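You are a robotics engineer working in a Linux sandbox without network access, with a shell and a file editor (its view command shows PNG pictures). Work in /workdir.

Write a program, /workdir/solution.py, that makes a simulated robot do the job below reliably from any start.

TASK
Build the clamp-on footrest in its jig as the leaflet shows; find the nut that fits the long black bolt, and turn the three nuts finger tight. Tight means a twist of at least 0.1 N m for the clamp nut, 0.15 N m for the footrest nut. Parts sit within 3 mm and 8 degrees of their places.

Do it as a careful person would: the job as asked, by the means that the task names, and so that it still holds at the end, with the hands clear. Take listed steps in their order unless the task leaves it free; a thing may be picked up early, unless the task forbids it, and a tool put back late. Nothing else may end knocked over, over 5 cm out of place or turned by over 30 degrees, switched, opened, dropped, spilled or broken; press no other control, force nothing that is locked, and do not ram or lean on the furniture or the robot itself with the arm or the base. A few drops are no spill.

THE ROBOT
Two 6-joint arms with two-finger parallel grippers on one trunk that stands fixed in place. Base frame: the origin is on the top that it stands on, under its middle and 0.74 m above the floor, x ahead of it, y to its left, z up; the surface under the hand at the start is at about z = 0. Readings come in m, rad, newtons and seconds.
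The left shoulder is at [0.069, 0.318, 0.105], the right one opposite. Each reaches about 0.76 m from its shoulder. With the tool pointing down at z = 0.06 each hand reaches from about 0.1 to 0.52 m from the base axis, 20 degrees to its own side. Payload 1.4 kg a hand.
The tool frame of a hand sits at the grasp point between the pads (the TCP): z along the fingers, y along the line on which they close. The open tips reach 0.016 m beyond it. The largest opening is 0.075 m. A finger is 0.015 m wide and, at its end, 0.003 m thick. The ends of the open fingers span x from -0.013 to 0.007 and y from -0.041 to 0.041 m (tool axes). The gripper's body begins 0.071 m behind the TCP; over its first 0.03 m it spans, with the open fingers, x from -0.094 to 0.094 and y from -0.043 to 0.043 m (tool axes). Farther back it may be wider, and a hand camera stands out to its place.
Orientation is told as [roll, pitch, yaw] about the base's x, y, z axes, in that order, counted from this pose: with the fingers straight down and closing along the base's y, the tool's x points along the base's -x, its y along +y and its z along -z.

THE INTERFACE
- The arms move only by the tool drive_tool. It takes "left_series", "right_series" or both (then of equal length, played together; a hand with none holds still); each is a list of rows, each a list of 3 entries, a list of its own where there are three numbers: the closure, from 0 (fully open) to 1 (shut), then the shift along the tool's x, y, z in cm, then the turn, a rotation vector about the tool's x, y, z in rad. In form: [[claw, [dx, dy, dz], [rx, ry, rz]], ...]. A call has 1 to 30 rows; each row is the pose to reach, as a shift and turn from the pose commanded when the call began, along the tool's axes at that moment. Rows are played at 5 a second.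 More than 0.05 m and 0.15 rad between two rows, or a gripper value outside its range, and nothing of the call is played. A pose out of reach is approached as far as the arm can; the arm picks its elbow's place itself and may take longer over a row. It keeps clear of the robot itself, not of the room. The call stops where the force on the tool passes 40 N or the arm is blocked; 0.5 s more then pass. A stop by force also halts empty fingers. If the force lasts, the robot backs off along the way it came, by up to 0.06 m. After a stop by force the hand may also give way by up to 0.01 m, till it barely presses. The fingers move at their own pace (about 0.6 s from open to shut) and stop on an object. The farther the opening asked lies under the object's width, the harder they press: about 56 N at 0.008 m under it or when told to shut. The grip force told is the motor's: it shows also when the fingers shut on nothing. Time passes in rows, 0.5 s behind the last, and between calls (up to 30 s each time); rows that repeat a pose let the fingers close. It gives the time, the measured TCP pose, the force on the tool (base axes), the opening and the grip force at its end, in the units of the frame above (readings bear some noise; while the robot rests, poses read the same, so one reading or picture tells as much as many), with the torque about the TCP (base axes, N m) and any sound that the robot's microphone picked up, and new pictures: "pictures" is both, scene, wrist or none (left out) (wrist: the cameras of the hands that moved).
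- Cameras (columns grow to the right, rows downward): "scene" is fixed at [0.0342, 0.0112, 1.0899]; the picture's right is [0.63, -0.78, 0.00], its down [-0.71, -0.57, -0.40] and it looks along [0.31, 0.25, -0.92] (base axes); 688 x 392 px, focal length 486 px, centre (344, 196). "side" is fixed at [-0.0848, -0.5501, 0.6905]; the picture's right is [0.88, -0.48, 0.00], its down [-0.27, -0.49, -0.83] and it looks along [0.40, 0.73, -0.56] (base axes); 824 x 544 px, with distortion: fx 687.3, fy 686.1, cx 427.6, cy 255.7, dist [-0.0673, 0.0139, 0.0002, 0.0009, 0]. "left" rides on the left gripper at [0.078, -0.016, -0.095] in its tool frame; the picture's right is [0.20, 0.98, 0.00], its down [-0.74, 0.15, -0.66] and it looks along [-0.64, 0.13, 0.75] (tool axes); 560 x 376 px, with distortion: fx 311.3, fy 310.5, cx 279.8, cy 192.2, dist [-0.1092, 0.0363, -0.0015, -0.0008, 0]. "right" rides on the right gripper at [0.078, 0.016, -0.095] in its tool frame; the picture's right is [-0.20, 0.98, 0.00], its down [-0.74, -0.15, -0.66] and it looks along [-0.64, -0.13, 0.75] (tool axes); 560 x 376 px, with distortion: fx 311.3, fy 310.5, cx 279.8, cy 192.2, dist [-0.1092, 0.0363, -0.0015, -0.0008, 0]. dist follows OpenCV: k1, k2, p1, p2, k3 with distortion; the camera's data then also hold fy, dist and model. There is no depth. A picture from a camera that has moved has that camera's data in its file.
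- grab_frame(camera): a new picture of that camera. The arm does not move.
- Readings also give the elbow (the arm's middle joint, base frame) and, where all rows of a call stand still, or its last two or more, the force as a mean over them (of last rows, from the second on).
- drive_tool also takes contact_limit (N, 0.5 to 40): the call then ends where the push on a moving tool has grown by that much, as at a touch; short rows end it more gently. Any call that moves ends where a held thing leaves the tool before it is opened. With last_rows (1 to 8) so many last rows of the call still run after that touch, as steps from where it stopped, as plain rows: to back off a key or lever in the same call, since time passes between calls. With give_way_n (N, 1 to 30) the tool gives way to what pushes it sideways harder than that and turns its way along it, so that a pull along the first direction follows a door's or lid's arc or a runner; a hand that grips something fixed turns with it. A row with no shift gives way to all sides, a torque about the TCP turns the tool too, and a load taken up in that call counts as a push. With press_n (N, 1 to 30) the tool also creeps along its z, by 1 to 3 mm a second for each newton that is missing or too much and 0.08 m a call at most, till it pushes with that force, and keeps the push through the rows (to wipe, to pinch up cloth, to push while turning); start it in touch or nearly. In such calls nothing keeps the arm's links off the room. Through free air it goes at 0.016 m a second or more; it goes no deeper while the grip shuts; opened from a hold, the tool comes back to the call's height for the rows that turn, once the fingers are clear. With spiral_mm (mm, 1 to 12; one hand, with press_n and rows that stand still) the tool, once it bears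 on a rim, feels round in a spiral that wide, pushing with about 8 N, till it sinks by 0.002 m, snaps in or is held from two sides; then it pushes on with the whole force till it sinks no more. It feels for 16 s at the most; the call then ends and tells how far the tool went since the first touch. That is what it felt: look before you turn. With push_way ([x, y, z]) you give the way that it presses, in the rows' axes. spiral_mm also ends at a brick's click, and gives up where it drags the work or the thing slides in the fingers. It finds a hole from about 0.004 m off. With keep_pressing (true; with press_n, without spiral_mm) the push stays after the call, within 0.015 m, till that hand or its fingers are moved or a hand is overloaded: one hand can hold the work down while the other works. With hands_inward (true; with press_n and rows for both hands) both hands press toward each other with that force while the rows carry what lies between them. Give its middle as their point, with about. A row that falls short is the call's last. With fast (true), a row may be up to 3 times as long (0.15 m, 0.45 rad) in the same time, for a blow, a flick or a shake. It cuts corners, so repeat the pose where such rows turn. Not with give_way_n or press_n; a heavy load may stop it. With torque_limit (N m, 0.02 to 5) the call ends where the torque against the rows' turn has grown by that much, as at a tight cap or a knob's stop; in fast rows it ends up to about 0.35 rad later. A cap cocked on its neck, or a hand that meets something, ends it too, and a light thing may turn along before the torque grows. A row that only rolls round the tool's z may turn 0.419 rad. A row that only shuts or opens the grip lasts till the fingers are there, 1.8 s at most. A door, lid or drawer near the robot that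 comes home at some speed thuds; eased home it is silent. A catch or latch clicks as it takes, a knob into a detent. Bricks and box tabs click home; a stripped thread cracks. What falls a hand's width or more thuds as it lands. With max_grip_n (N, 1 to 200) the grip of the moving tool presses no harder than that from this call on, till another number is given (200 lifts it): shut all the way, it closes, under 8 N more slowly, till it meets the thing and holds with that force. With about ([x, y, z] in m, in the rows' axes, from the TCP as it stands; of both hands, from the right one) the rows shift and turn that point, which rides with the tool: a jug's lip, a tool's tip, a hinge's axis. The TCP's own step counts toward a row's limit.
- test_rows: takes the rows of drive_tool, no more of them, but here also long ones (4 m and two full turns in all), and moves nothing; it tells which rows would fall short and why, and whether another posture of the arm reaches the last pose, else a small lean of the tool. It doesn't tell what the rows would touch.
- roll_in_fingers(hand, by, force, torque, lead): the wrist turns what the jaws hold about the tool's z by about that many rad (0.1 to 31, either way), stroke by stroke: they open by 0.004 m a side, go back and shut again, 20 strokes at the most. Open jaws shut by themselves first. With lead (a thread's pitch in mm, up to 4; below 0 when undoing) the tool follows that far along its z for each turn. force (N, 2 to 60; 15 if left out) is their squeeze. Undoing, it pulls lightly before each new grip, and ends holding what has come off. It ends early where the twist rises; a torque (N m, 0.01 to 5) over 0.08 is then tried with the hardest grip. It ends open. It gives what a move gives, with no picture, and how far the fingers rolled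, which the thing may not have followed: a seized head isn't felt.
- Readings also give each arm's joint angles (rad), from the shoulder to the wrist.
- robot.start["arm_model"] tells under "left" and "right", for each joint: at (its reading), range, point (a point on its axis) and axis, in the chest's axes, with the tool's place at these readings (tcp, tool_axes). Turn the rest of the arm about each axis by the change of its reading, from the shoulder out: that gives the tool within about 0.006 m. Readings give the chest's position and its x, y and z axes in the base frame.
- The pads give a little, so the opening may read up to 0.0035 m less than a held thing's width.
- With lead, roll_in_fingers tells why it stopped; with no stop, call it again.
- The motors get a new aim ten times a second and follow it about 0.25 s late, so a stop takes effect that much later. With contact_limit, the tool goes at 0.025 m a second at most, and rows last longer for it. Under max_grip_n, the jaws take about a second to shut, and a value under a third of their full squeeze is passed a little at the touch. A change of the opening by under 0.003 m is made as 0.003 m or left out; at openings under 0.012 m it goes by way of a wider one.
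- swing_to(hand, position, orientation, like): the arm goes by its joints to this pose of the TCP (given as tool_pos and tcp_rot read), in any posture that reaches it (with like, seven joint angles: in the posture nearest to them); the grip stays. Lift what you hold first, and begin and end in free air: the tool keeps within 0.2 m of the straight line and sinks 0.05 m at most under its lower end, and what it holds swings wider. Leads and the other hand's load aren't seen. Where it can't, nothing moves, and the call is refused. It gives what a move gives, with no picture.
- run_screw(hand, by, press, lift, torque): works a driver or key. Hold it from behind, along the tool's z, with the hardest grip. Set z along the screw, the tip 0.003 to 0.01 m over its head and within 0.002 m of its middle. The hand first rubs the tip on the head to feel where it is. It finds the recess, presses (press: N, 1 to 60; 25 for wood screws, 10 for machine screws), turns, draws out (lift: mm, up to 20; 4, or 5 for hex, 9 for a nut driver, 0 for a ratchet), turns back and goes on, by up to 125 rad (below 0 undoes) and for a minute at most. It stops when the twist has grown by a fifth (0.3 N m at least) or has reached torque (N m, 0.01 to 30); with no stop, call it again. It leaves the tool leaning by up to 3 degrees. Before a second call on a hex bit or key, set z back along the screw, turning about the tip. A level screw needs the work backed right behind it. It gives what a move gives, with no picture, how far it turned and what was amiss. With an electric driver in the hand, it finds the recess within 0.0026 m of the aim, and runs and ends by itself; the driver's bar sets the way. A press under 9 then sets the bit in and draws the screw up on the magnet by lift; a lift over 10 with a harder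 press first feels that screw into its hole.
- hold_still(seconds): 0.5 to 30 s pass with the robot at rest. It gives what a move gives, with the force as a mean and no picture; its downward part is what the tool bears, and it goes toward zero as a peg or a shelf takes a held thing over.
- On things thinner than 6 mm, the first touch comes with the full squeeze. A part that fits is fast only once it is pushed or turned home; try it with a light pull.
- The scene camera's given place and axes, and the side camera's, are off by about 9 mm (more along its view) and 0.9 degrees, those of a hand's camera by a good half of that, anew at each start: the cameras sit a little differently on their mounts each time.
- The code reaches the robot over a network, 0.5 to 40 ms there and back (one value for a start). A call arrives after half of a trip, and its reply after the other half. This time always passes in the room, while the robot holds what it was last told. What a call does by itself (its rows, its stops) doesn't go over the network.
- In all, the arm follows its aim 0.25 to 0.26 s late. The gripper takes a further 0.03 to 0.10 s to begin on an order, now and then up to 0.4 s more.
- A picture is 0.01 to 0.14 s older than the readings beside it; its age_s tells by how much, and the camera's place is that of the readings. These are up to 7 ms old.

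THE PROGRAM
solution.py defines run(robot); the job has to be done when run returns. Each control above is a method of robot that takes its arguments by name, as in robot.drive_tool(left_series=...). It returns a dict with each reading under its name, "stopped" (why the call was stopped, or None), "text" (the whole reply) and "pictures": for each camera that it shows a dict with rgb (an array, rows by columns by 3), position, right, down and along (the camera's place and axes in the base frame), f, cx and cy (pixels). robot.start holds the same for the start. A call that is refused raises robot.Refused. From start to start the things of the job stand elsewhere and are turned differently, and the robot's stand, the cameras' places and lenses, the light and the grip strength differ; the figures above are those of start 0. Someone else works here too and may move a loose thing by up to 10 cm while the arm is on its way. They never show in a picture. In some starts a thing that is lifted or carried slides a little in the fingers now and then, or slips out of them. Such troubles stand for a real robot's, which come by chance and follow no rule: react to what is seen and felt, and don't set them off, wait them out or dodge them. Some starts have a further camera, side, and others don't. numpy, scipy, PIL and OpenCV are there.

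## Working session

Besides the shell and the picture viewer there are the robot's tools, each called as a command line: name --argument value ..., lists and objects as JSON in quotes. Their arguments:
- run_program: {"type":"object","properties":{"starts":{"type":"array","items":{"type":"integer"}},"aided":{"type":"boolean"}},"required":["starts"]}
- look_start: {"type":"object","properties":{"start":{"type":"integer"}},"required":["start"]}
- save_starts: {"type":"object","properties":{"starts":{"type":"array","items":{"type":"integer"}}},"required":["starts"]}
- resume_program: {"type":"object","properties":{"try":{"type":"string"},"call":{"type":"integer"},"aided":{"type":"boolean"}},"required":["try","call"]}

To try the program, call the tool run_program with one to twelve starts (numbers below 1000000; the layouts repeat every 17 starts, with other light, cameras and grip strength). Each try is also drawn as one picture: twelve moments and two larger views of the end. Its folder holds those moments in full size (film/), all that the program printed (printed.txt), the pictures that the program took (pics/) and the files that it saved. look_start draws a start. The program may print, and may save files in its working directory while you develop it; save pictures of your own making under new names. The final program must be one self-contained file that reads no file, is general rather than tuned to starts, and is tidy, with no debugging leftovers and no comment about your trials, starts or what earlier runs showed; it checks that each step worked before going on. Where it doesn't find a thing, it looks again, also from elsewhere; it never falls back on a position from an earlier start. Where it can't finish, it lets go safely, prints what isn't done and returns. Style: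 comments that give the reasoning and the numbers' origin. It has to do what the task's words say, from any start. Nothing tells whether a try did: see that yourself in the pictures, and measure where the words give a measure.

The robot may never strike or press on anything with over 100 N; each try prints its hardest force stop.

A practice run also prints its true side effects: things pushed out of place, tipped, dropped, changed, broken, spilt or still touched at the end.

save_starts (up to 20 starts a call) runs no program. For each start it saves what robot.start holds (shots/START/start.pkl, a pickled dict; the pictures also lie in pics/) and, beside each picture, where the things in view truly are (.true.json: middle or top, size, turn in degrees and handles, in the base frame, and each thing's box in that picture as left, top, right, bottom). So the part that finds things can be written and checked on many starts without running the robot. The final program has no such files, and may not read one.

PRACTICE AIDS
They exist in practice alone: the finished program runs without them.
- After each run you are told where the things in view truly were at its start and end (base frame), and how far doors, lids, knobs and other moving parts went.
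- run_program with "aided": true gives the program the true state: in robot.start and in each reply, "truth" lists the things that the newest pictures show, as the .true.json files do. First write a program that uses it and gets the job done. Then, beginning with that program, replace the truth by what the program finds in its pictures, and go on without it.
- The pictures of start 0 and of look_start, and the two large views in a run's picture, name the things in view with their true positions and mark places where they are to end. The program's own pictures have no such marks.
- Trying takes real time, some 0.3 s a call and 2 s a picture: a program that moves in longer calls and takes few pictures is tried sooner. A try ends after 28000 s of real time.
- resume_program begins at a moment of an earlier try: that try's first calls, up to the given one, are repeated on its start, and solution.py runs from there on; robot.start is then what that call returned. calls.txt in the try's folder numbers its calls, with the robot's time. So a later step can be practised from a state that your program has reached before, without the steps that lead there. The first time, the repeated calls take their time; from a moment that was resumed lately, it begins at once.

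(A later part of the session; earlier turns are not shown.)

View /workdir/runs/040_start192/film.png

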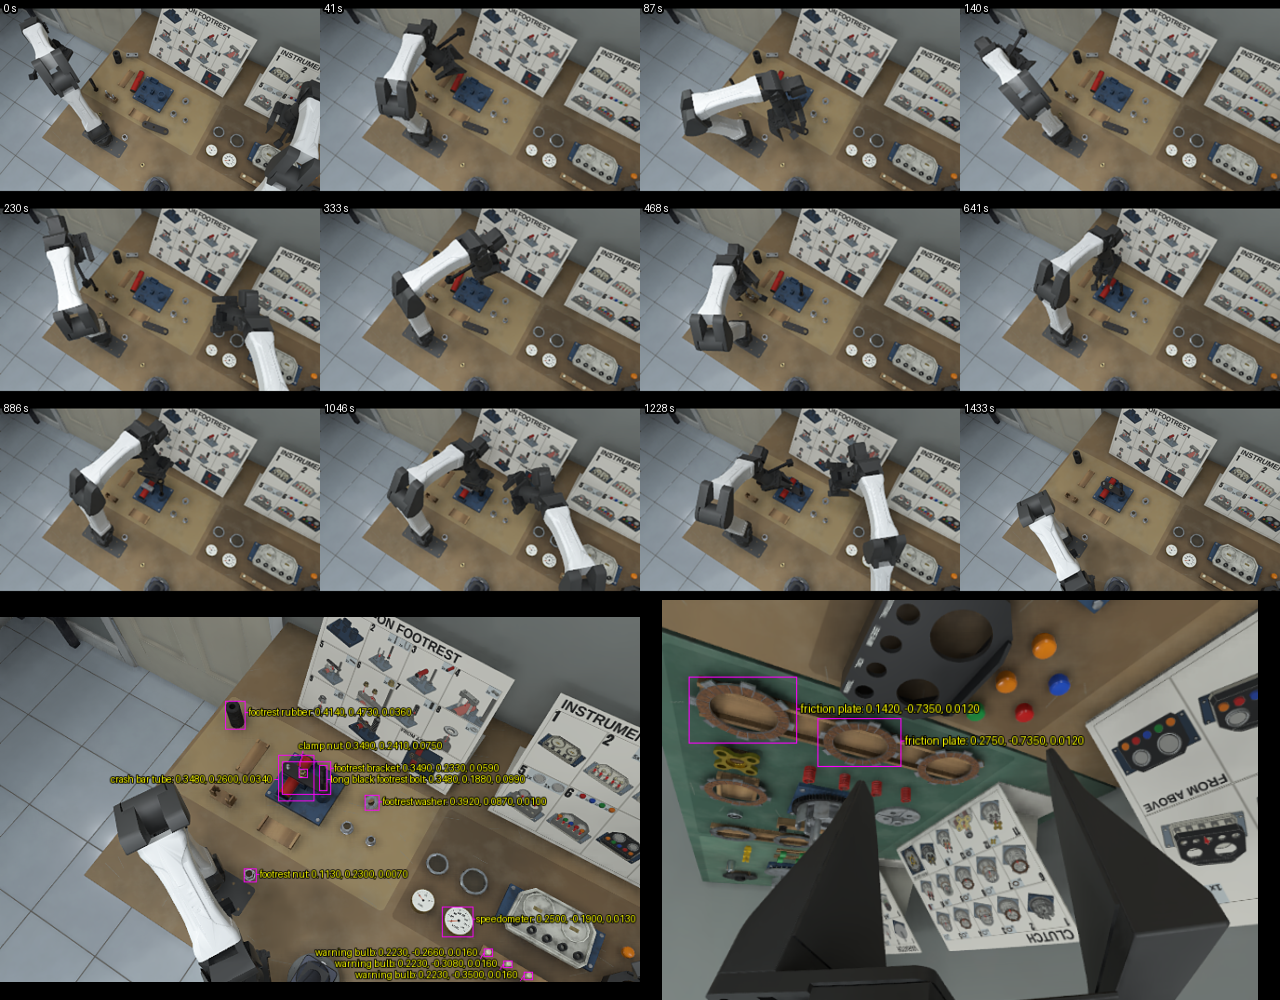

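View /workdir/runs/040_start197/film.png

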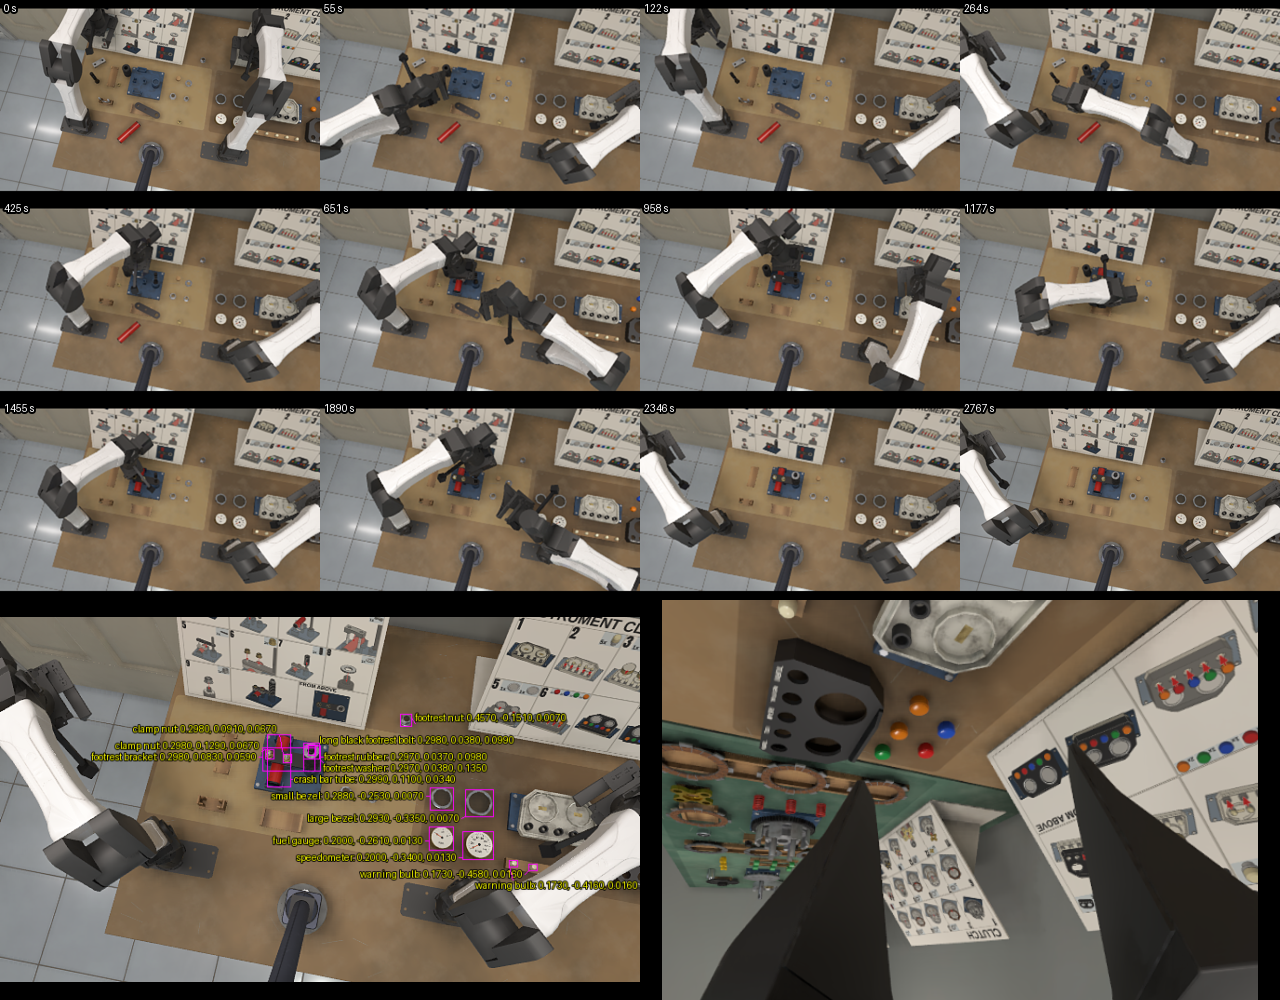

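```bash
cd /workdir && wc -l src/* && cat src/c_arm.py src/e_hand.py
```

```text
    94 src/a_geom.py
   212 src/b_shapes.py
    78 src/c_arm.py
   212 src/d_view.py
   317 src/e_hand.py
   284 src/f_plan.py
   163 src/g_calib.py
   367 src/h_find.py
   186 src/i_grip.py
   395 src/j_work.py
   564 src/k_job.py
  2872 total


# ---------------------------------------------------------------------------------- kinematics

JOINTS = [0, 1, 3, 4, 5, 6]     # the readings list seven angles, of which the third is a dummy


class Arm:
    """The arm as its readings describe it: a waist, three parallel joints, wrist tilt and roll."""

    def __init__(self, start, side):
        model = start["arm_model"][side]
        self.limits = np.array(model["range"])[JOINTS]
        points = np.array(model["point"])[JOINTS] + start["chest position"]
        axes = np.array(model["axis"])[JOINTS]
        tool = pose(np.add(model["tcp"], start["chest position"]))
        tool[:3, :3] = np.transpose(model["tool_axes"])
        # Turned back to all angles zero, the arm stands square to the base's axes.
        self.set_joints(points, axes / norm(axes, axis=1)[:, None])
        back = self.links(-np.array(model["at"])[JOINTS])
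        self.points = np.array([apply(T, p[None])[0] for T, p in zip(back, points)])
        self.points[:, 1] = self.points[0, 1]
        self.points[4:] = self.points[3, 0], self.points[0, 1], self.points[4, 2]
        self.axes = np.round([T[:3, :3] @ a for T, a in zip(back, axes)])
        self.set_joints(self.points, self.axes)
        self.tool = back[5] @ tool
        self.tool[:3, :3] = np.round(self.tool[:3, :3])
        self.base = self.points[0, :2]

    def set_joints(self, points, axes):
        self.twists = np.zeros((6, 4, 4))
        self.twists[:, :3, :3] = np.cross(np.eye(3), axes[:, None])
        self.twists[:, :3, 3] = np.cross(points, axes)

    def links(self, q):
        """How each link has moved from where it is at all angles zero."""
        q = np.asarray(q)[..., None, None]
        T = np.eye(4) + np.sin(q) * self.twists + (1 - np.cos(q)) * (self.twists @ self.twists)
        for i in range(1, 6):
            T[..., i, :, :] = T[..., i - 1, :, :] @ T[..., i, :, :]
        return T

    def forward(self, q):
        return self.links(q)[..., 5, :, :] @ self.tool

    def inverse(self, T):
        """Joint angles with the elbow up, in closed form; NaN beyond the arm's length."""
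        motion = T @ inv(self.tool)
        wrist = apply(motion, self.points[4:5])[..., 0, :]
        out = wrist[..., :2] - self.base
        waist = np.arctan2(out[..., 1], out[..., 0])
        M = about("z", -waist) @ motion
        sign = self.axes[4, 0]
        pitch = np.arctan2(sign * M[..., 0, 1], sign * M[..., 2, 1]) % (2 * PI)
        tilt = np.arccos(np.clip(M[..., 1, 1], -1, 1))
        roll = np.arctan2(sign * M[..., 1, 0], -sign * M[..., 1, 2])
        # In the arm's plane a vector is z + ix, so that a turn about y is a factor exp(i angle).
        shoulder, elbow, fore, hand = self.points[1:5, 2] + 1j * (self.points[1:5, 0] - self.base[0])
        reach = wrist[..., 2] + 1j * norm(out, axis=-1) - (hand - fore) * np.exp(1j * pitch) - shoulder
        upper, lower = elbow - shoulder, fore - elbow
        cos = (abs(reach) ** 2 - abs(upper) ** 2 - abs(lower) ** 2) / (2 * abs(upper) * abs(lower))
        q3 = np.arccos(np.where(abs(cos) < 1, cos, np.nan)) - np.angle(lower / upper)
        q2 = np.angle(reach) - np.angle(upper + lower * np.exp(1j * q3))
        return np.stack([waist * self.axes[0, 2], q2, q3, pitch - q2 - q3, tilt, roll], -1)

    def room(self, q):
        """The least angle to a joint's limit."""
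        return np.nan_to_num(np.minimum(q - self.limits[:, 0], self.limits[:, 1] - q), nan=-1).min(-1)

    def within(self, q, margin):
        return np.clip(q, self.limits[:, 0] + margin, self.limits[:, 1] - margin)

    def jacobian(self, q):
        """Shift and turn of the tool (base axes) for each joint."""
        L = self.links(q)
        axes = np.einsum("iab,ib->ia", L[:, :3, :3], self.axes)
        points = np.einsum("iab,ib->ia", L[:, :3, :3], self.points) + L[:, :3, 3]
        return np.vstack([np.cross(axes, (L[5] @ self.tool)[:3, 3] - points).T, axes.T])


# ---------------------------------------------------------------------------------- the hand

OPEN = 0.075
RAIL_ROW = 338          # below this row of a hand's picture the gripper's rail may show
# Where the hand cameras are meant to sit in the tool frame (the mean of what the robot tells).
MOUNTS = {"left": pose((0.078, -0.0162, -0.095), (-0.5998, -0.4876, 1.303)),
          "right": pose((0.078, 0.0161, -0.095), (-0.5149, -0.6322, 1.6898))}
# What the calibration finds, with its spread beforehand: the offset of each joint's reading, a shift
# and a tilt of the whole arm, and the camera's shift and turn on its mount.
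OFFSET, SHIFT, TILT, MOUNT = slice(0, 6), slice(6, 9), slice(9, 11), slice(11, 17)
CALIBRATION_DOUBT = np.r_[0.012, 0.006, 0.005, [0.08] * 3, [0.001] * 3, [0.005] * 2, [0.0035] * 3, [0.005] * 3]
# The fingertips are only millimetres from where they are read although they are turned by degrees, so
# shift and tilt are counted at the TCP in this posture, in the middle of the arm's range.
MIDDLE = np.array([0, 0.44, 1.3, 1.41, PI / 2, 0])


def bend(q, play):
    """What the readings miss of each joint's angle: its sag under the levers beyond it, and its play.

    The factors belong to this make of arm; they were fitted to some hundred pictures of known things.
    """
    upper, fore, pitch = np.moveaxis(np.cumsum(q[..., 1:4], -1), -1, 0)
    hand, none = np.sin(pitch) * np.sin(q[..., 4]), 0 * pitch
    sag = [none, 6.5 * np.sin(upper) + 4.1 * np.sin(fore) + 1.6 * hand, 4.1 * np.sin(fore) + 1.6 * hand, 8.8 * hand,
           -5.2 * np.cos(pitch) * np.cos(q[..., 4]), none]
    return (np.stack(sag, -1) - play * np.array([2.8, 0.1, 0.4, 0.7, 1.1, 0.7])) / 1000


def hand_balls():
    """Balls (x, y, z, radius) in the tool frame that cover the +y finger, and the gripper's body.

    The farther from the fingertips, the more a small turn of the tool tells, and the larger they are.
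    """
    finger = []
    for solid in FINGER.solids:
        for t in np.linspace(0, 1, 4):
            layer = solid[:4] + t * (solid[4:] - solid[:4])
            (x0, _, z), (x1, thick, _) = layer.min(0), layer.max(0)
            xs, radius = np.linspace(x0, x1, int((x1 - x0) / (9 * MM)) + 2), 0.05 * (TIP - z)
            finger.append(grid(xs, (radius, thick), [z], [radius]).round(6))
    rail = np.vstack([grid(np.linspace(-94, 8, 10), np.linspace(-43, 43, 8), [-71], [5]),
                      grid(np.linspace(-84, -2, 4), (-33, 0, 33), [-88], [16])])
    motor = grid([-44], [0], [-110, -135], [34])
    camera = np.array([[82, 0, -100, 26], [50, 0, -120, 20], [20, 0, -125, 20]])
    return np.unique(np.vstack(finger), axis=0), np.vstack([rail, motor, camera]) * MM


FINGER_BALLS, BODY_BALLS = hand_balls()
BODY = Shape([box(-94, 8, -43, 43, -104, -71), cylinder(34, -170, -104, x=-44, n=8), box(10, 105, -35, 35, -140, -85)], step=20)
# A few large balls round the open gripper, for keeping the two arms apart.
BULK = np.array([(x, s * y, z, r) for s in (-1, 1) for x, y, z, r in (
    (-4, 26, -4, 28), (-22, 32, -42, 40), (-66, 24, -78, 42), (-8, 24, -82, 36), (-44, 0, -122, 42), (66, 8, -110, 46))]) * MM
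# The robot refuses to bring its gripper, taken as wide open, near its own base and upper arm. These
# balls (one side, and the camera) and the sizes in own_gap match what test_rows refuses within 5 mm.
GUARDED = np.array([(7, 42, 11, 0), (-5, 38, -23, 14), (-3, 53, -62, 12), (-54, 47, -58, 17), (82, 18, -114, 16)]) * MM


class Hand:
    """One arm with its gripper and camera.

    Joint angles are always the readings' ones; poses are true ones, after calibration.
    """

    def __init__(self, robot, side):
        self.robot, self.side, self.arm = robot, side, Arm(robot.start, side)
        self.other = None           # the other Hand
        self.calibration = np.zeros(17)
        self.calibrated = False
        self.table = None           # the table's tones in its camera
        self.sample = None          # one of its views, with the fingers open
        self.floor = 0.125          # it travels above this height, which clears the long bolt while that is loose
        self.error = np.eye(4)      # at the jig: what a pose has to be multiplied by, for the tool to get there
        self.held = None            # the Thing in the fingers, with its pose in the tool frame
        self.held_width = 0
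        self.opening = OPEN         # as commanded
        self.play = np.zeros(6)     # at which end of its play each joint is
        self.q = np.array(robot.start[side + "_joint angles"])[JOINTS]
        self.aim, self.aim_known = self.q, False        # the commanded joint angles
        # A joint trails its command by sag + friction * (way it last moved). Both are tracked, from
        # 0.005 to 0.015 rad of friction at first, and are added to every command.
        self.way = np.zeros(6)
        self.lag = np.c_[np.zeros(6), [0.005, 0.015, 0.015, 0.013, 0.008, 0.007]]
        self.lag_doubt = np.tile(np.diag([0.01, 0.005]) ** 2, (6, 1, 1))
        self.read(robot.start)

    def call(self, control, **arguments):
        """Use a control. Its reply is read for both arms, since the idle one creeps by millimetres."""
        try:
            reply = getattr(self.robot, control)(**arguments)
        except self.robot.Refused as refusal:
            raise Stopped(f"the {self.side} arm refuses: {refusal}") from None
        self.read(reply)
        self.other.read(reply)
        return reply

    def read(self, reply):
        """Take the joint angles from a reply, refined by the tool's position, which is told more finely."""
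        q = np.array(reply[self.side + "_joint angles"])[JOINTS]
        J = self.arm.jacobian(q)[:3]
        miss = np.array(reply[self.side + "_tool_pos"]) - self.arm.forward(q)[:3, 3]
        q += J.T @ np.linalg.solve(J @ J.T + 0.03 * np.eye(3), miss)
        self.play = np.clip(self.play + (q - self.q) / 0.005, -1, 1)
        self.q, self.width, self.reply = q, reply[self.side + "_width"], reply

    def tool_at(self, q, play=0, calibration=None):
        c = self.calibration if calibration is None else calibration
        return self.stand(c) @ self.arm.forward(q + c[OFFSET] + bend(q, play))

    def stand(self, c):
        """The shift and tilt of the whole arm. The readings lean back by 0.013 rad against its sag."""
        read, true = self.arm.forward([MIDDLE, MIDDLE + c[OFFSET] + bend(MIDDLE, 0)])[:, :3, 3]
        return pose(read + c[SHIFT], np.r_[c[TILT] - (0, 0.013), 0]) @ pose(-true)

    def mount(self, calibration=None):
        c = (self.calibration if calibration is None else calibration)[MOUNT]
        return pose(c[:3]) @ moved(MOUNTS[self.side], np.r_[0, 0, 0, c[3:]])

    @property
    def tool(self):
        return self.tool_at(self.q, self.play)

    @property
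    def borne(self):
        """Whether it rests on something: in free air, friction shows as 6 N upward at the most."""
        return self.reply[self.side + "_force"][2] > 10

    @property
    def column(self):
        """Points up the waist."""
        return apply(self.stand(self.calibration), np.c_[np.tile(self.arm.base, (3, 1)), (0.02, 0.06, 0.1)])

    def solve(self, T):
        q = self.arm.inverse(inv(self.stand(self.calibration)) @ T) - self.calibration[OFFSET]
        return q - bend(q, self.play)

    def balls(self, q, opening):
        """Balls that cover the gripper, and balls that cover the arm, at a stack of joint angles."""
        finger = FINGER_BALLS + (0, opening / 2, 0, 0)
        gripper = np.vstack([finger, finger * (1, -1, 1, 1), BODY_BALLS])
        gripper[-3:, 1] = MOUNTS[self.side][1, 3] * np.array([1, 0.7, 0.3])
        links = self.stand(self.calibration) @ self.arm.links(q + self.calibration[OFFSET] + bend(q, 0))
        points = self.arm.points
        arm = [apply(links[:, i], np.linspace(points[i], points[i + 1], n)) for i, n in ((1, 8), (2, 8), (3, 3))]
        return apply(links[:, 5] @ self.arm.tool, gripper[:, :3]), gripper[:, 3], np.concatenate(arm, 1), 0.042

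    def bulk(self, q):
        """The middles and radii of a few balls that cover the whole arm and its load, at a stack of joint angles."""
        _, _, arm, thick = self.balls(q, OPEN)
        balls = BULK
        if self.held:
            load = apply(self.held.T, self.held.shape.corners[::len(self.held.shape.corners) // 8 + 1])
            balls = np.vstack([BULK, np.c_[load, np.full(len(load), 0.015)]])
        middles = np.concatenate([apply(self.tool_at(q), balls[:, :3]), arm], 1)
        # The robot keeps the other gripper farther from the forearm than from the upper arm and the wrist.
        return middles, np.r_[balls[:, 3], thick + np.repeat((0.012, 0.025, 0.012), (8, 8, 3))]

    def screens(self, tool):
        """The gripper's shapes and their poses."""
        return [(FINGER, tool @ np.diag([1, s, 1, 1]) @ pose((0, self.width / 2, 0))) for s in (-1, 1)] + [(BODY, tool)]

    def own_gap(self, q):
        """How far a stack of postures is from those that the robot refuses as meeting its body."""
        balls = np.vstack([GUARDED[:-1], GUARDED[:-1] * (1, -1, 1, 1),
                           GUARDED[-1:] * (1, np.sign(MOUNTS[self.side][1, 3]), 1, 1)])
        links, base = self.arm.links(q), np.r_[self.arm.base, 0]
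        at = apply(links[..., 5, :, :] @ self.arm.tool, balls[:, :3])
        shoulder, elbow = self.arm.points[1:3]
        off = apply(inv(links[..., 1, :, :]), at) - shoulder
        along = np.clip(off[..., 2:], 0, (elbow - shoulder)[2])
        gaps = [norm(off - along * (0, 0, 1), axis=-1) - 0.04, norm(off, axis=-1) - 0.0465,
                norm(np.maximum(abs(at - base) - (0.018, 0.084, 0.051), 0), axis=-1) - 0.0205]
        return (np.min(gaps, 0) - balls[:, 3]).min(-1)

    def allowed(self, path):
        """Whether the robot would go down and up this way, given from the bottom, with the command leading it."""
        if self.own_gap(path).min() > 0.018:
            return True
        if not self.aim_known:
            self.find_aim()
        wide = np.r_[path[-1, 0], MIDDLE[1:5], path[-1, 5]]
        lead = self.lag[:, 1] * np.sign(path[0] - path[1])
        path = np.vstack([np.linspace(self.aim, wide, 8)[1:], np.linspace(wide, path[-1], 8)[1:],
                          path[::-1] + self.lag[:, 0] + lead, path + self.lag[:, 0] - lead])
        steps = inv(self.arm.forward(self.aim)) @ self.arm.forward(self.arm.within(path, 0.01))
        try:
            return "short" not in self.robot.test_rows(**self.rows(steps, self.opening))["text"]
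        except self.robot.Refused:
            return False

    def look(self):
        view = View(self.robot.grab_frame(camera=self.side)["pictures"][self.side])
        view.hand, view.q, view.play, view.width = self, self.q, self.play, self.width
        return self.place_camera(view)

    def place_camera(self, view):
        """Give a view of this hand its camera's pose, and blind it to the gripper."""
        view.T = self.tool_at(view.q, view.play) @ self.mount()
        blind = np.zeros_like(view.blind)
        blind[RAIL_ROW:] = True
        for s in (-1, 1):
            blind |= view.silhouette(FINGER, inv(self.mount()) @ np.diag([1, s, 1, 1]) @ pose((0, view.width / 2, 0)))
        # Till the camera's place on its mount is known, the fingers may be 6 mm from where they are thought.
        view.blind = ndimage.binary_dilation(blind, iterations=3 if self.calibrated else 16)
        return view

    def look_close(self):
        """A view in which the fingers hide only what lies behind them."""
        view = self.look()
        view.blind = np.arange(len(view.blind))[:, None] + 0 * view.blind > RAIL_ROW
        view.screens = self.screens(inv(self.mount()))[:2]
        view.load = self.held and self.held.shape
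        return view

    def find_aim(self):
        """Make the command known, which it is not at the start or after a stop: swing to where the tool is.

        Close to its own body the robot refuses that; then the command is guessed, till the next move.
        """
        q = self.arm.within(self.q, 0.02)
        T = self.arm.forward(q)
        try:
            self.call("swing_to", hand=self.side, position=T[:3, 3].tolist(), like=np.insert(q, 2, 0).tolist(),
                      orientation=Rotation.from_matrix((T @ DOWN)[:3, :3]).as_euler("xyz").tolist())
            self.aim, self.way, self.aim_known = q, np.zeros(6), True
        except Stopped:
            self.aim = self.q + self.lag[:, 0] + self.lag[:, 1] * self.way

    def rows(self, steps, opening):
        return {self.side + "_series": [[float(1 - opening / OPEN), (100 * T[:3, 3]).tolist(), turn_of(T).tolist()]
                                        for T in steps]}

    def play_rows(self, steps, opening, **options):
        """One call; raises Stopped if the robot ends it early or falls short."""
        reply = self.call("drive_tool", **self.rows(steps, opening), **options)
        self.opening = opening
        short = [why for key, why in reply.items() if "out of reach" in key]
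        if short or reply["stopped"]:
            self.aim_known = False
            raise (FellShort if short else Stopped)(f"the {self.side} arm stopped: {(short or [reply['stopped']])[0]}")

    def grip(self, opening, squeeze=200):
        """Move the fingers alone."""
        self.play_rows([np.eye(4)] * 2, min(opening, OPEN), max_grip_n=squeeze)

    def follow(self, path, opening=None, hold=2, free=True, **options):
        """Move through joint angles, one a row, and rest for some rows. free: nothing is touched."""
        if not self.aim_known:
            self.find_aim()
        path = np.atleast_2d(path)
        if self.arm.room(path).min() < -0.2:
            raise Trouble(f"a move is out of the {self.side} arm's reach")
        before, aims = self.q, [self.aim]
        for last, q in zip(np.vstack([before, path]), path):
            self.way = np.clip(self.way + (q - last) / 0.0015, -1, 1)
            aim = self.arm.within(q + self.lag[:, 0] + self.lag[:, 1] * self.way, 0.005)
            step = inv(self.arm.forward(aims[-1])) @ self.arm.forward(aim)
            n = int(max(norm(step[:3, 3]) / 0.047, norm(turn_of(step)) / 0.14)) + 1   # a row's limits
            aims += list(np.linspace(aims[-1], aim, n + 1)[1:])
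        aims = np.array(aims[1:] + aims[-1:] * hold)
        for first in range(0, len(aims), 30):
            chunk = aims[first:first + 30]
            self.play_rows(inv(self.arm.forward(self.aim)) @ self.arm.forward(chunk),
                           self.opening if opening is None else min(opening, OPEN), **options)
            self.aim = chunk[-1]
        if free:
            if self.borne:
                raise Trouble(f"the {self.side} hand has come down on something")
            if self.aim_known:
                self.learn_lag(norm(self.q - before))

    def learn_lag(self, distance):
        """One Kalman step for each joint that is pushing against its friction."""
        self.lag_doubt += np.diag([0.0012 ** 2 + 0.008 ** 2 * distance, 0.0007 ** 2])
        for j in np.flatnonzero(abs(self.way) == 1):
            h, P = np.array([1, self.way[j]]), self.lag_doubt[j]
            gain = P @ h / (h @ P @ h + 0.002 ** 2)
            self.lag[j] += gain * (self.aim[j] - self.q[j] - h @ self.lag[j])
            self.lag_doubt[j] = P - np.outer(gain, h @ P)
        self.lag = np.clip(self.lag, (-0.05, 0), (0.05, 0.04))

    def line(self, T, step=4 * MM, start=None):
        """Joint angles along the straight line to T."""
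        start = self.tool if start is None else start
        off = inv(start) @ T
        x = np.r_[off[:3, 3], turn_of(off)]
        n = int(max(norm(x[:3]) / step, norm(x[3:]) / (10 * step))) + 1
        return self.solve(moved(start, np.outer(np.arange(1, n + 1) / n, x)))

    def glide(self, T, step=4 * MM, **options):
        """Go straight to T, by so much a row."""
        path = self.line(T, step)
        if self.arm.room(path).min() < -0.01:
            raise Trouble("a straight move is out of reach")
        self.follow(path, **options)

    def rise(self, height):
        """Go straight up by this height, or as far as the joints allow."""
        path = self.line(up(height) @ self.tool)
        path = path[np.cumprod(self.arm.room(path) > min(0.01, self.arm.room(self.q) - 0.01)).astype(bool)]
        if len(path):
            self.follow(path, free=False)

    def settle(self, T, within=0.5 * MM, point=(0, 0, 0), tries=5, free=True):
        """Bring the tool to T, till a point that rides on it is there within so much.

        Where it may touch something, the joints' friction cannot be learnt; then what is missing is added to the aim.
        """
        extra = np.zeros(3)
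        for attempt in range(tries):
            miss = (T - self.tool)[:3] @ (*point, 1)
            if norm(miss * (1, 1, 0.7)) < within:
                return
            if attempt and not free:
                extra += np.clip(miss, -3 * MM, 3 * MM) * (0.6, 0.6, 1)
            self.glide(pose(extra) @ T, free=free)
```

```bash
cd /workdir && cat src/f_plan.py
```

```text
# ---------------------------------------------------------------------------------- keeping clear

WAIST = Shape([cylinder(42, 0, 150, n=12)])
# Where a hand's camera may have a thing (right and down, in focal lengths): best over the fingers. The camera
# looks outward, so that what is close to the arm's base shows only between them or beside them.
SPOTS = ((0, -0.25), (0, 0.25), (-0.55, -0.2), (0.55, -0.2))
# The ways up from the table: straight, and slanting to eight sides (so far aside for each unit of height).
SLANTS = np.vstack([np.zeros(3), ring(1.5, 0, n=8)])


def way_up(heights, slant=SLANTS[0], knee=8 * MM):
    """The shifts that lead straight up to the knee, and slanting from there; for one slant or a stack."""
    heights = np.asarray(heights)[:, None]
    return pose(heights * (0, 0, 1) + np.maximum(heights - knee, 0) * slant[..., None, :])


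class Bench:
    """What stands on the table, and the ways round it."""

    def __init__(self, hands):
        self.hands = hands
        self.things = []
        # The camera's pole, as wide as its foot since the robot keeps that far off, and the arms' mounting plates.
        self.fixed = [Thing("pole", pose(), Shape([cylinder(55, 0, 900, n=12)], step=20))]
        self.fixed += [Thing("plate", pose((*hand.arm.base, 0)), Shape([box(-37, 37, -100, 100, 0, 6)]))
                       for hand in hands]
        # Till the leaflets have been seen, a row of them is assumed as near as they can stand.
        self.leaflets = [Thing("leaflet", pose((0.39, y, 0))) for y in (-0.63, -0.21, 0.21, 0.63)]
        # The long bolt may stand so near the left arm's base that the upper arm knocks it over when it leans
        # out by 0.6 rad. So it leans less till that place has been seen.
        self.lean = 0.4
        self.wary = 0           # how much farther than usual the arms are to keep from the robot itself

    def clearance(self, hand, q, opening=None, held=None, skip=(), floor=0.0):
        """How far the arm, gripper and held thing keep from everything else, up to 2 cm.

        q is a stack of joint angles, and floor a height, or one for each.
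        """
        q = np.atleast_2d(q)
        out = np.full(len(q), -1.0)
        ok = hand.arm.room(q) > -0.01
        if not ok.any():
            return out
        gripper, radii, arm, thick = hand.balls(q[ok], hand.width if opening is None else opening)
        tool = hand.tool_at(q[ok])
        gap = np.minimum(0.5 * (hand.own_gap(q[ok]) + 0.007 - self.wary), 0.02)      # counted short, as it is known less well
        if held:
            load = apply(tool @ held.T, held.shape.points[::max(1, len(held.shape.points) // 150)])
            gripper, radii = np.concatenate([gripper, load], 1), np.r_[radii, np.zeros(load.shape[1])]
            gap = np.minimum(gap, np.where(load[..., 2] < 0.16, norm(load[..., :2] - hand.arm.base, axis=2), 1).min(1) - 0.045)
        gap = np.minimum(gap, (gripper[..., 2] - radii).min(1) - np.broadcast_to(floor, len(q))[ok])
        gap = np.minimum(gap, arm[:, 3:, 2].min(1) - thick - min(np.max(floor), 0.11))
        points = np.concatenate([gripper, arm], 1)
        radii = np.r_[radii, np.full(arm.shape[1], thick)]
        gap = np.minimum(gap, self.apart(hand, q[ok]) - 0.02 - self.wary)
        if hand is self.hands[0]:
            gap[q[ok, 1] > max(self.lean, hand.q[1] + 0.01)] = 0
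        # Only postures whose gripper or arm comes near a thing are looked at closely.
        hull = np.concatenate([apply(tool, np.array([[0, 0, -0.04]])), arm], 1)
        for thing in self.fixed + self.leaflets + self.things:
            back = inv(thing.T)
            rough = thing.shape.distance(apply(back, hull.reshape(-1, 3)), 0.16).reshape(len(hull), -1)
            near = (rough[:, 0] < 0.16) | (rough.min(1) < thick + 0.02)
            if near.any() and thing not in skip:
                local = apply(back, points[near].reshape(-1, 3))
                big = np.tile(radii > 0.0051, near.sum())
                distance = np.empty(len(local))
                distance[big] = thing.shape.distance(local[big], 0.02 + thick)
                distance[~big] = thing.shape.distance(local[~big], 0.025)
                gap[near] = np.minimum(gap[near], (distance.reshape(near.sum(), -1) - radii).min(1))
        out[ok] = gap
        return out

    def apart(self, hand, q, other_q=None):
        """How far a stack of postures keeps from the other arm."""
        ours, radii = hand.bulk(q)
        theirs, their_radii = hand.other.bulk(np.atleast_2d(hand.other.q if other_q is None else other_q))
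        return np.min([(norm(ours[:, :, None] - balls, axis=-1) - radii[:, None] - their_radii).min((1, 2))
                       for balls in theirs], 0)

    def robot_in(self, view):
        """The pixels of a hand's picture that show the arms, their plates or the pole."""
        camera = inv(view.T)
        mask = np.any([view.silhouette(thing.shape, camera @ thing.T) for thing in self.fixed], 0).astype(np.uint8)
        for hand in self.hands:
            _, _, arm, thick = hand.balls((view.q if view.hand is hand else hand.q)[None], OPEN)
            for ball in apply(camera, np.vstack([hand.column, arm[0, :12]])):
                if ball[2] > 0.05 and abs(ball[:2]).max() < 1.4 * ball[2]:
                    cv2.circle(mask, np.round(view.pixels(ball)).astype(int), int(view.focal[0] * thick / ball[2]), 1, -1)
        return mask > 0

    def lowest(self, hand, q):
        gripper, radii, _, _ = hand.balls(q, hand.width)
        low = (gripper[..., 2] - radii).min(1)
        if hand.held:
            low = np.minimum(low, apply(hand.tool_at(q) @ hand.held.T, hand.held.shape.corners)[..., 2].min(1))
        return low

    def route(self, hand, goal, margin=0.012):
        """Joint angles to pass on a way to the goal that is free by the margin, or failing that by a third of it.

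        Low things that have no model, and parts that someone has moved, are cleared by a floor
        that rises from both ends of the way.
        """
        ends = np.array([hand.q, goal])
        places, lows = hand.tool_at(ends)[:, :3, 3], self.lowest(hand, ends)
        needs = np.minimum(self.clearance(hand, ends, held=hand.held) - 0.001, margin)

        def free(a, b):
            q = np.linspace(a, b, int(self.length(hand, a, b) / 0.015) + 3)
            away = hand.tool_at(q)[:, None, :3, 3] - places
            floor = np.minimum((lows - 0.015 + 0.7 * norm(away[..., :2], axis=2)).min(1), hand.floor - 0.012)
            need = np.minimum((needs + 8 * margin * norm(away, axis=2)).min(1), margin)
            return all((self.clearance(hand, q[k::3], held=hand.held, floor=np.maximum(floor[k::3], 0))
                        >= need[k::3]).all() for k in range(3))

        if min(needs) < -0.5:
            raise Trouble("a pose is out of reach")
        if free(*ends):
            return [goal]
        # Trees of ways grow from both ends till they meet: first straight up, then at random into the open.
        random = np.random.default_rng(0)
        trees = [[[q]] for q in ends]
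        for attempt in range(500):
            i = attempt % 2
            way = trees[i][0 if attempt < 16 else random.integers(len(trees[i]))]
            if attempt < 16 or random.uniform() < 0.3:
                via = self.higher(hand, way[-1], 0.02 * (attempt // 2 % 8 + 1))
            else:
                open_air = random.uniform((-0.4, -0.4, 1.0, 0.9, 1.4, 0), (0.4, 0.4, 1.8, 1.5, 1.75, 0))
                open_air[[0, 5]] += way[-1][::5] + random.choice(3, 2) / 2 * (ends[1 - i] - way[-1])[::5]
                via = way[-1] + random.uniform(0.3, 1) * (open_air - way[-1])
            if hand.arm.room(via) > 0.03 and free(way[-1], via):
                trees[i].append(way + [via])
                for other in sorted(trees[1 - i], key=lambda other: norm(other[-1] - via))[:3]:
                    if free(via, other[-1]):
                        path = (way + [via] + other[::-1])[::1 - 2 * i]
                        for k in range(len(path) - 2, 0, -1):
                            if free(path[k - 1], path[k + 1]):
                                del path[k]
                        return np.array(path[1:])
        if margin > 0.005:
            return self.route(hand, goal, margin / 3)
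        raise Trouble("no free way")

    @staticmethod
    def higher(hand, q, height):
        """The posture so much higher; pitched outward and drawn in where the wrist is at its limit."""
        T, pitches = hand.tool_at(q), np.arange(0, 1.3, 0.1)
        out = np.r_[T[:2, 3] - hand.arm.base, 0]
        poses = pose(turn=np.outer(pitches, np.cross(out, (0, 0, 1)) / norm(out))) @ T
        poses[:, :3, 3] = T[:3, 3] + (0, 0, height) - np.outer(0.1 * pitches * (norm(out) > 0.42), out)
        postures = hand.solve(poses)
        return postures[(hand.arm.room(postures) > 0.03).argmax()]

    @staticmethod
    def length(hand, a, b):
        """About how far the gripper's farthest part goes between two postures."""
        T = hand.tool_at(np.linspace(a, b, 5))
        steps = inv(T[:-1]) @ T[1:]
        return (norm(steps[:, :3, 3], axis=1) + 0.12 * norm(turn_of(steps), axis=1)).sum()

    def travel(self, hand, goal, hold=4, opening=None, wary=0):
        """Go to these joint angles through free air. Each leg eases in and out, so no corner is cut.

        If the robot finds the way too near to itself, a wider one is taken from there.
        """
        path, at, self.wary = [], hand.q, wary
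        try:
            route = self.route(hand, goal)
        finally:
            self.wary = 0
        for via in route:
            if norm(via - at) > 1e-6:
                n = int(max(self.length(hand, at, via) / (0.022 if hand.held else 0.03), abs(via - at).max() / 0.1)) + 2
                t = np.arange(1, n + 1) / n
                path += list(at + np.outer(t - 0.6 * np.sin(2 * PI * t) / (2 * PI), via - at))
                at = via
        try:
            hand.follow(path or [goal], hold=hold, opening=opening)
        except FellShort:
            note("  short", hand.reply["stopped"])
            if wary > 0.03:
                raise
            self.travel(hand, goal, hold, opening, wary + 0.02)

    def back_off(self, hand, height):
        """Go up by this height: straight, or slanting away where the robot's own body is in the way."""
        knee = max(8 * MM - self.lowest(hand, hand.q[None])[0], 0)
        paths = hand.solve(way_up(np.linspace(0, height, int(height / 0.003) + 2)[1:], SLANTS, knee) @ hand.tool)
        if not hand.own_gap(paths[0]).min() < 0.015:
            return hand.rise(height)
        gaps = self.clearance(hand, paths.reshape(-1, 6), held=hand.held).reshape(len(paths), -1)
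        hand.follow(paths[(gaps[:, 3:].min(1, initial=1) + gaps.mean(1)).argmax()], free=False)

    @staticmethod
    def viewpoints(hand, point, distances, spot=SPOTS[0], lowest=0.6):
        """Postures from which the camera has a point at this spot of its picture, and the cameras' poses.

        The camera looks down by the lowest angle or more.
        """
        heading, dip, spin, distance = grid(np.arange(-PI, PI, 0.3), np.arange(lowest, 1.5, 0.17),
                                            np.arange(-PI, PI, 0.35), distances).T
        ray = np.array((*spot, 1)) / norm((*spot, 1))
        cameras = (pose(point) @ about("z", heading) @ about("y", PI / 2 + dip) @ about("z", spin) @ up(-distance)
                   @ pose(turn=np.cross(ray, (0, 0, 1)) / np.sinc(np.arccos(ray[2]) / PI)))
        tools = cameras @ inv(hand.mount())
        q = hand.solve(tools)
        keep = np.flatnonzero((hand.arm.room(q) > 0.06) & (abs(q[:, 4] - PI / 2) < 1) & (tools[:, 2, 3] > hand.floor + TIP))
        keep = keep[hand.own_gap(q[keep]) > 0.025]
        return q[keep], cameras[keep]

    def first_clear(self, hand, q, margin=0.012):
        """The index of the first of these postures that is clear of everything, or None."""
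        for first in range(0, len(q), 20):
            clear = self.clearance(hand, q[first:first + 20], held=hand.held, floor=hand.floor - margin) >= margin
            if clear.any():
                return first + int(clear.argmax())
        return None

    def postures_to_see(self, hand, point, count):
        """A few near postures from which a point shows from well different sides."""
        options = [self.viewpoints(hand, point, (0.16, 0.19, 0.22, 0.26, 0.31, 0.37), spot) for spot in SPOTS]
        q, cameras = map(np.concatenate, zip(*options))
        rays = cameras[:, :3, 3] - point
        distance = norm(rays, axis=1)
        rays /= distance[:, None]
        cost = 10 * distance + 1.5 * (np.arange(len(q)) >= len(options[0][0])) + 0.5 * (q[:, 4] - PI / 2) ** 2
        posts = [Thing("waist", pose((*other.arm.base, 0)), WAIST) for other in self.hands]
        for thing in self.fixed + self.leaflets + self.things + posts:
            back = inv(thing.T)
            if thing.shape.distance(apply(back, point[None]), 1)[0] > 0.012:
                cost += 3 * thing.shape.hides(apply(back, point[None])[0], apply(back, cameras[:, :3, 3]), 0.01)
        chosen, at = [], hand.q
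        while len(chosen) < count:
            order = np.argsort(cost + 0.3 * norm(q - at, axis=1))[:400]
            first = self.first_clear(hand, q[order])
            if first is None:
                break
            at = q[order[first]]
            chosen.append(at)
            cost += 3 * np.exp(-(norm(rays - rays[order[first]], axis=1) / 0.5) ** 2)
        return np.array(chosen)

    def posture_to_watch(self, watcher, hand, way, first=None):
        """A posture from which to see the jig and what the other hand holds, as that goes through these postures.

        It is to tell how far the part is from the holding hand's own camera or, given a first such
        posture, from there. So the best view is the one in which the part's edges would move the most
        if it slid along that camera's rays.
        """
        held, tools, jig = hand.held, hand.tool_at(way), next(thing for thing in self.things if thing.kind == "jig")
        part, theirs = tools[0] @ held.T, (tools[0] @ hand.mount())[:3, 3]
        points = apply(tools @ held.T, held.shape.points[::len(held.shape.points) // 40 + 1])
        middle, marks = points[0].mean(0), apply(jig.T, JIG.points[::10])
        if first is not None:
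            theirs = np.r_[(watcher.tool_at(first) @ watcher.mount())[:2, 3], middle[2]]
        options = [self.viewpoints(watcher, (middle + jig.centre) / 2, np.arange(0.2, 0.5, 0.04), spot, 0.25)
                   for spot in SPOTS[:2]]
        q, cameras = map(np.concatenate, zip(*options))

        def shown(points):
            local = apply(inv(cameras), points.reshape(-1, 3))
            return (watcher.sample.shows(watcher.sample.pixels(local)) & (local[..., 2] > 0.1)).mean(1)

        eyes = cameras[:, :3, 3]
        merit = shown(points) ** 2 * shown(marks) / norm(eyes - middle, axis=1)
        order = np.argsort(-merit * norm(np.cross(unit(eyes - middle), theirs - middle), axis=1))[:1500]
        order = order[self.apart(watcher, q[order], way) > 0.045]
        order = order[:900:len(order) // 500 + 1]
        for i in order:
            k = held.shape.seen(apply(inv(part), eyes[None, i])[0])[::3]
            at = apply(part, held.shape.points[k])
            moves = (unit(np.cross(at - eyes[i], held.shape.tangents[k] @ part[:3, :3].T)) * unit(at - theirs)).sum(1)
            for shape, T in hand.screens(tools[0]) + [(thing.shape, thing.T) for thing in self.fixed + self.things]:
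                moves *= ~shape.hides(apply(inv(T), eyes[None, i])[0], apply(inv(T), at), 0)
            merit[i] *= norm(moves)
        order = order[np.argsort(-merit[order])]
        best = self.first_clear(watcher, q[order])
        if best is None:
            raise Trouble(f"the {watcher.side} hand cannot get a view of the jig")
        return q[order[best]]
```

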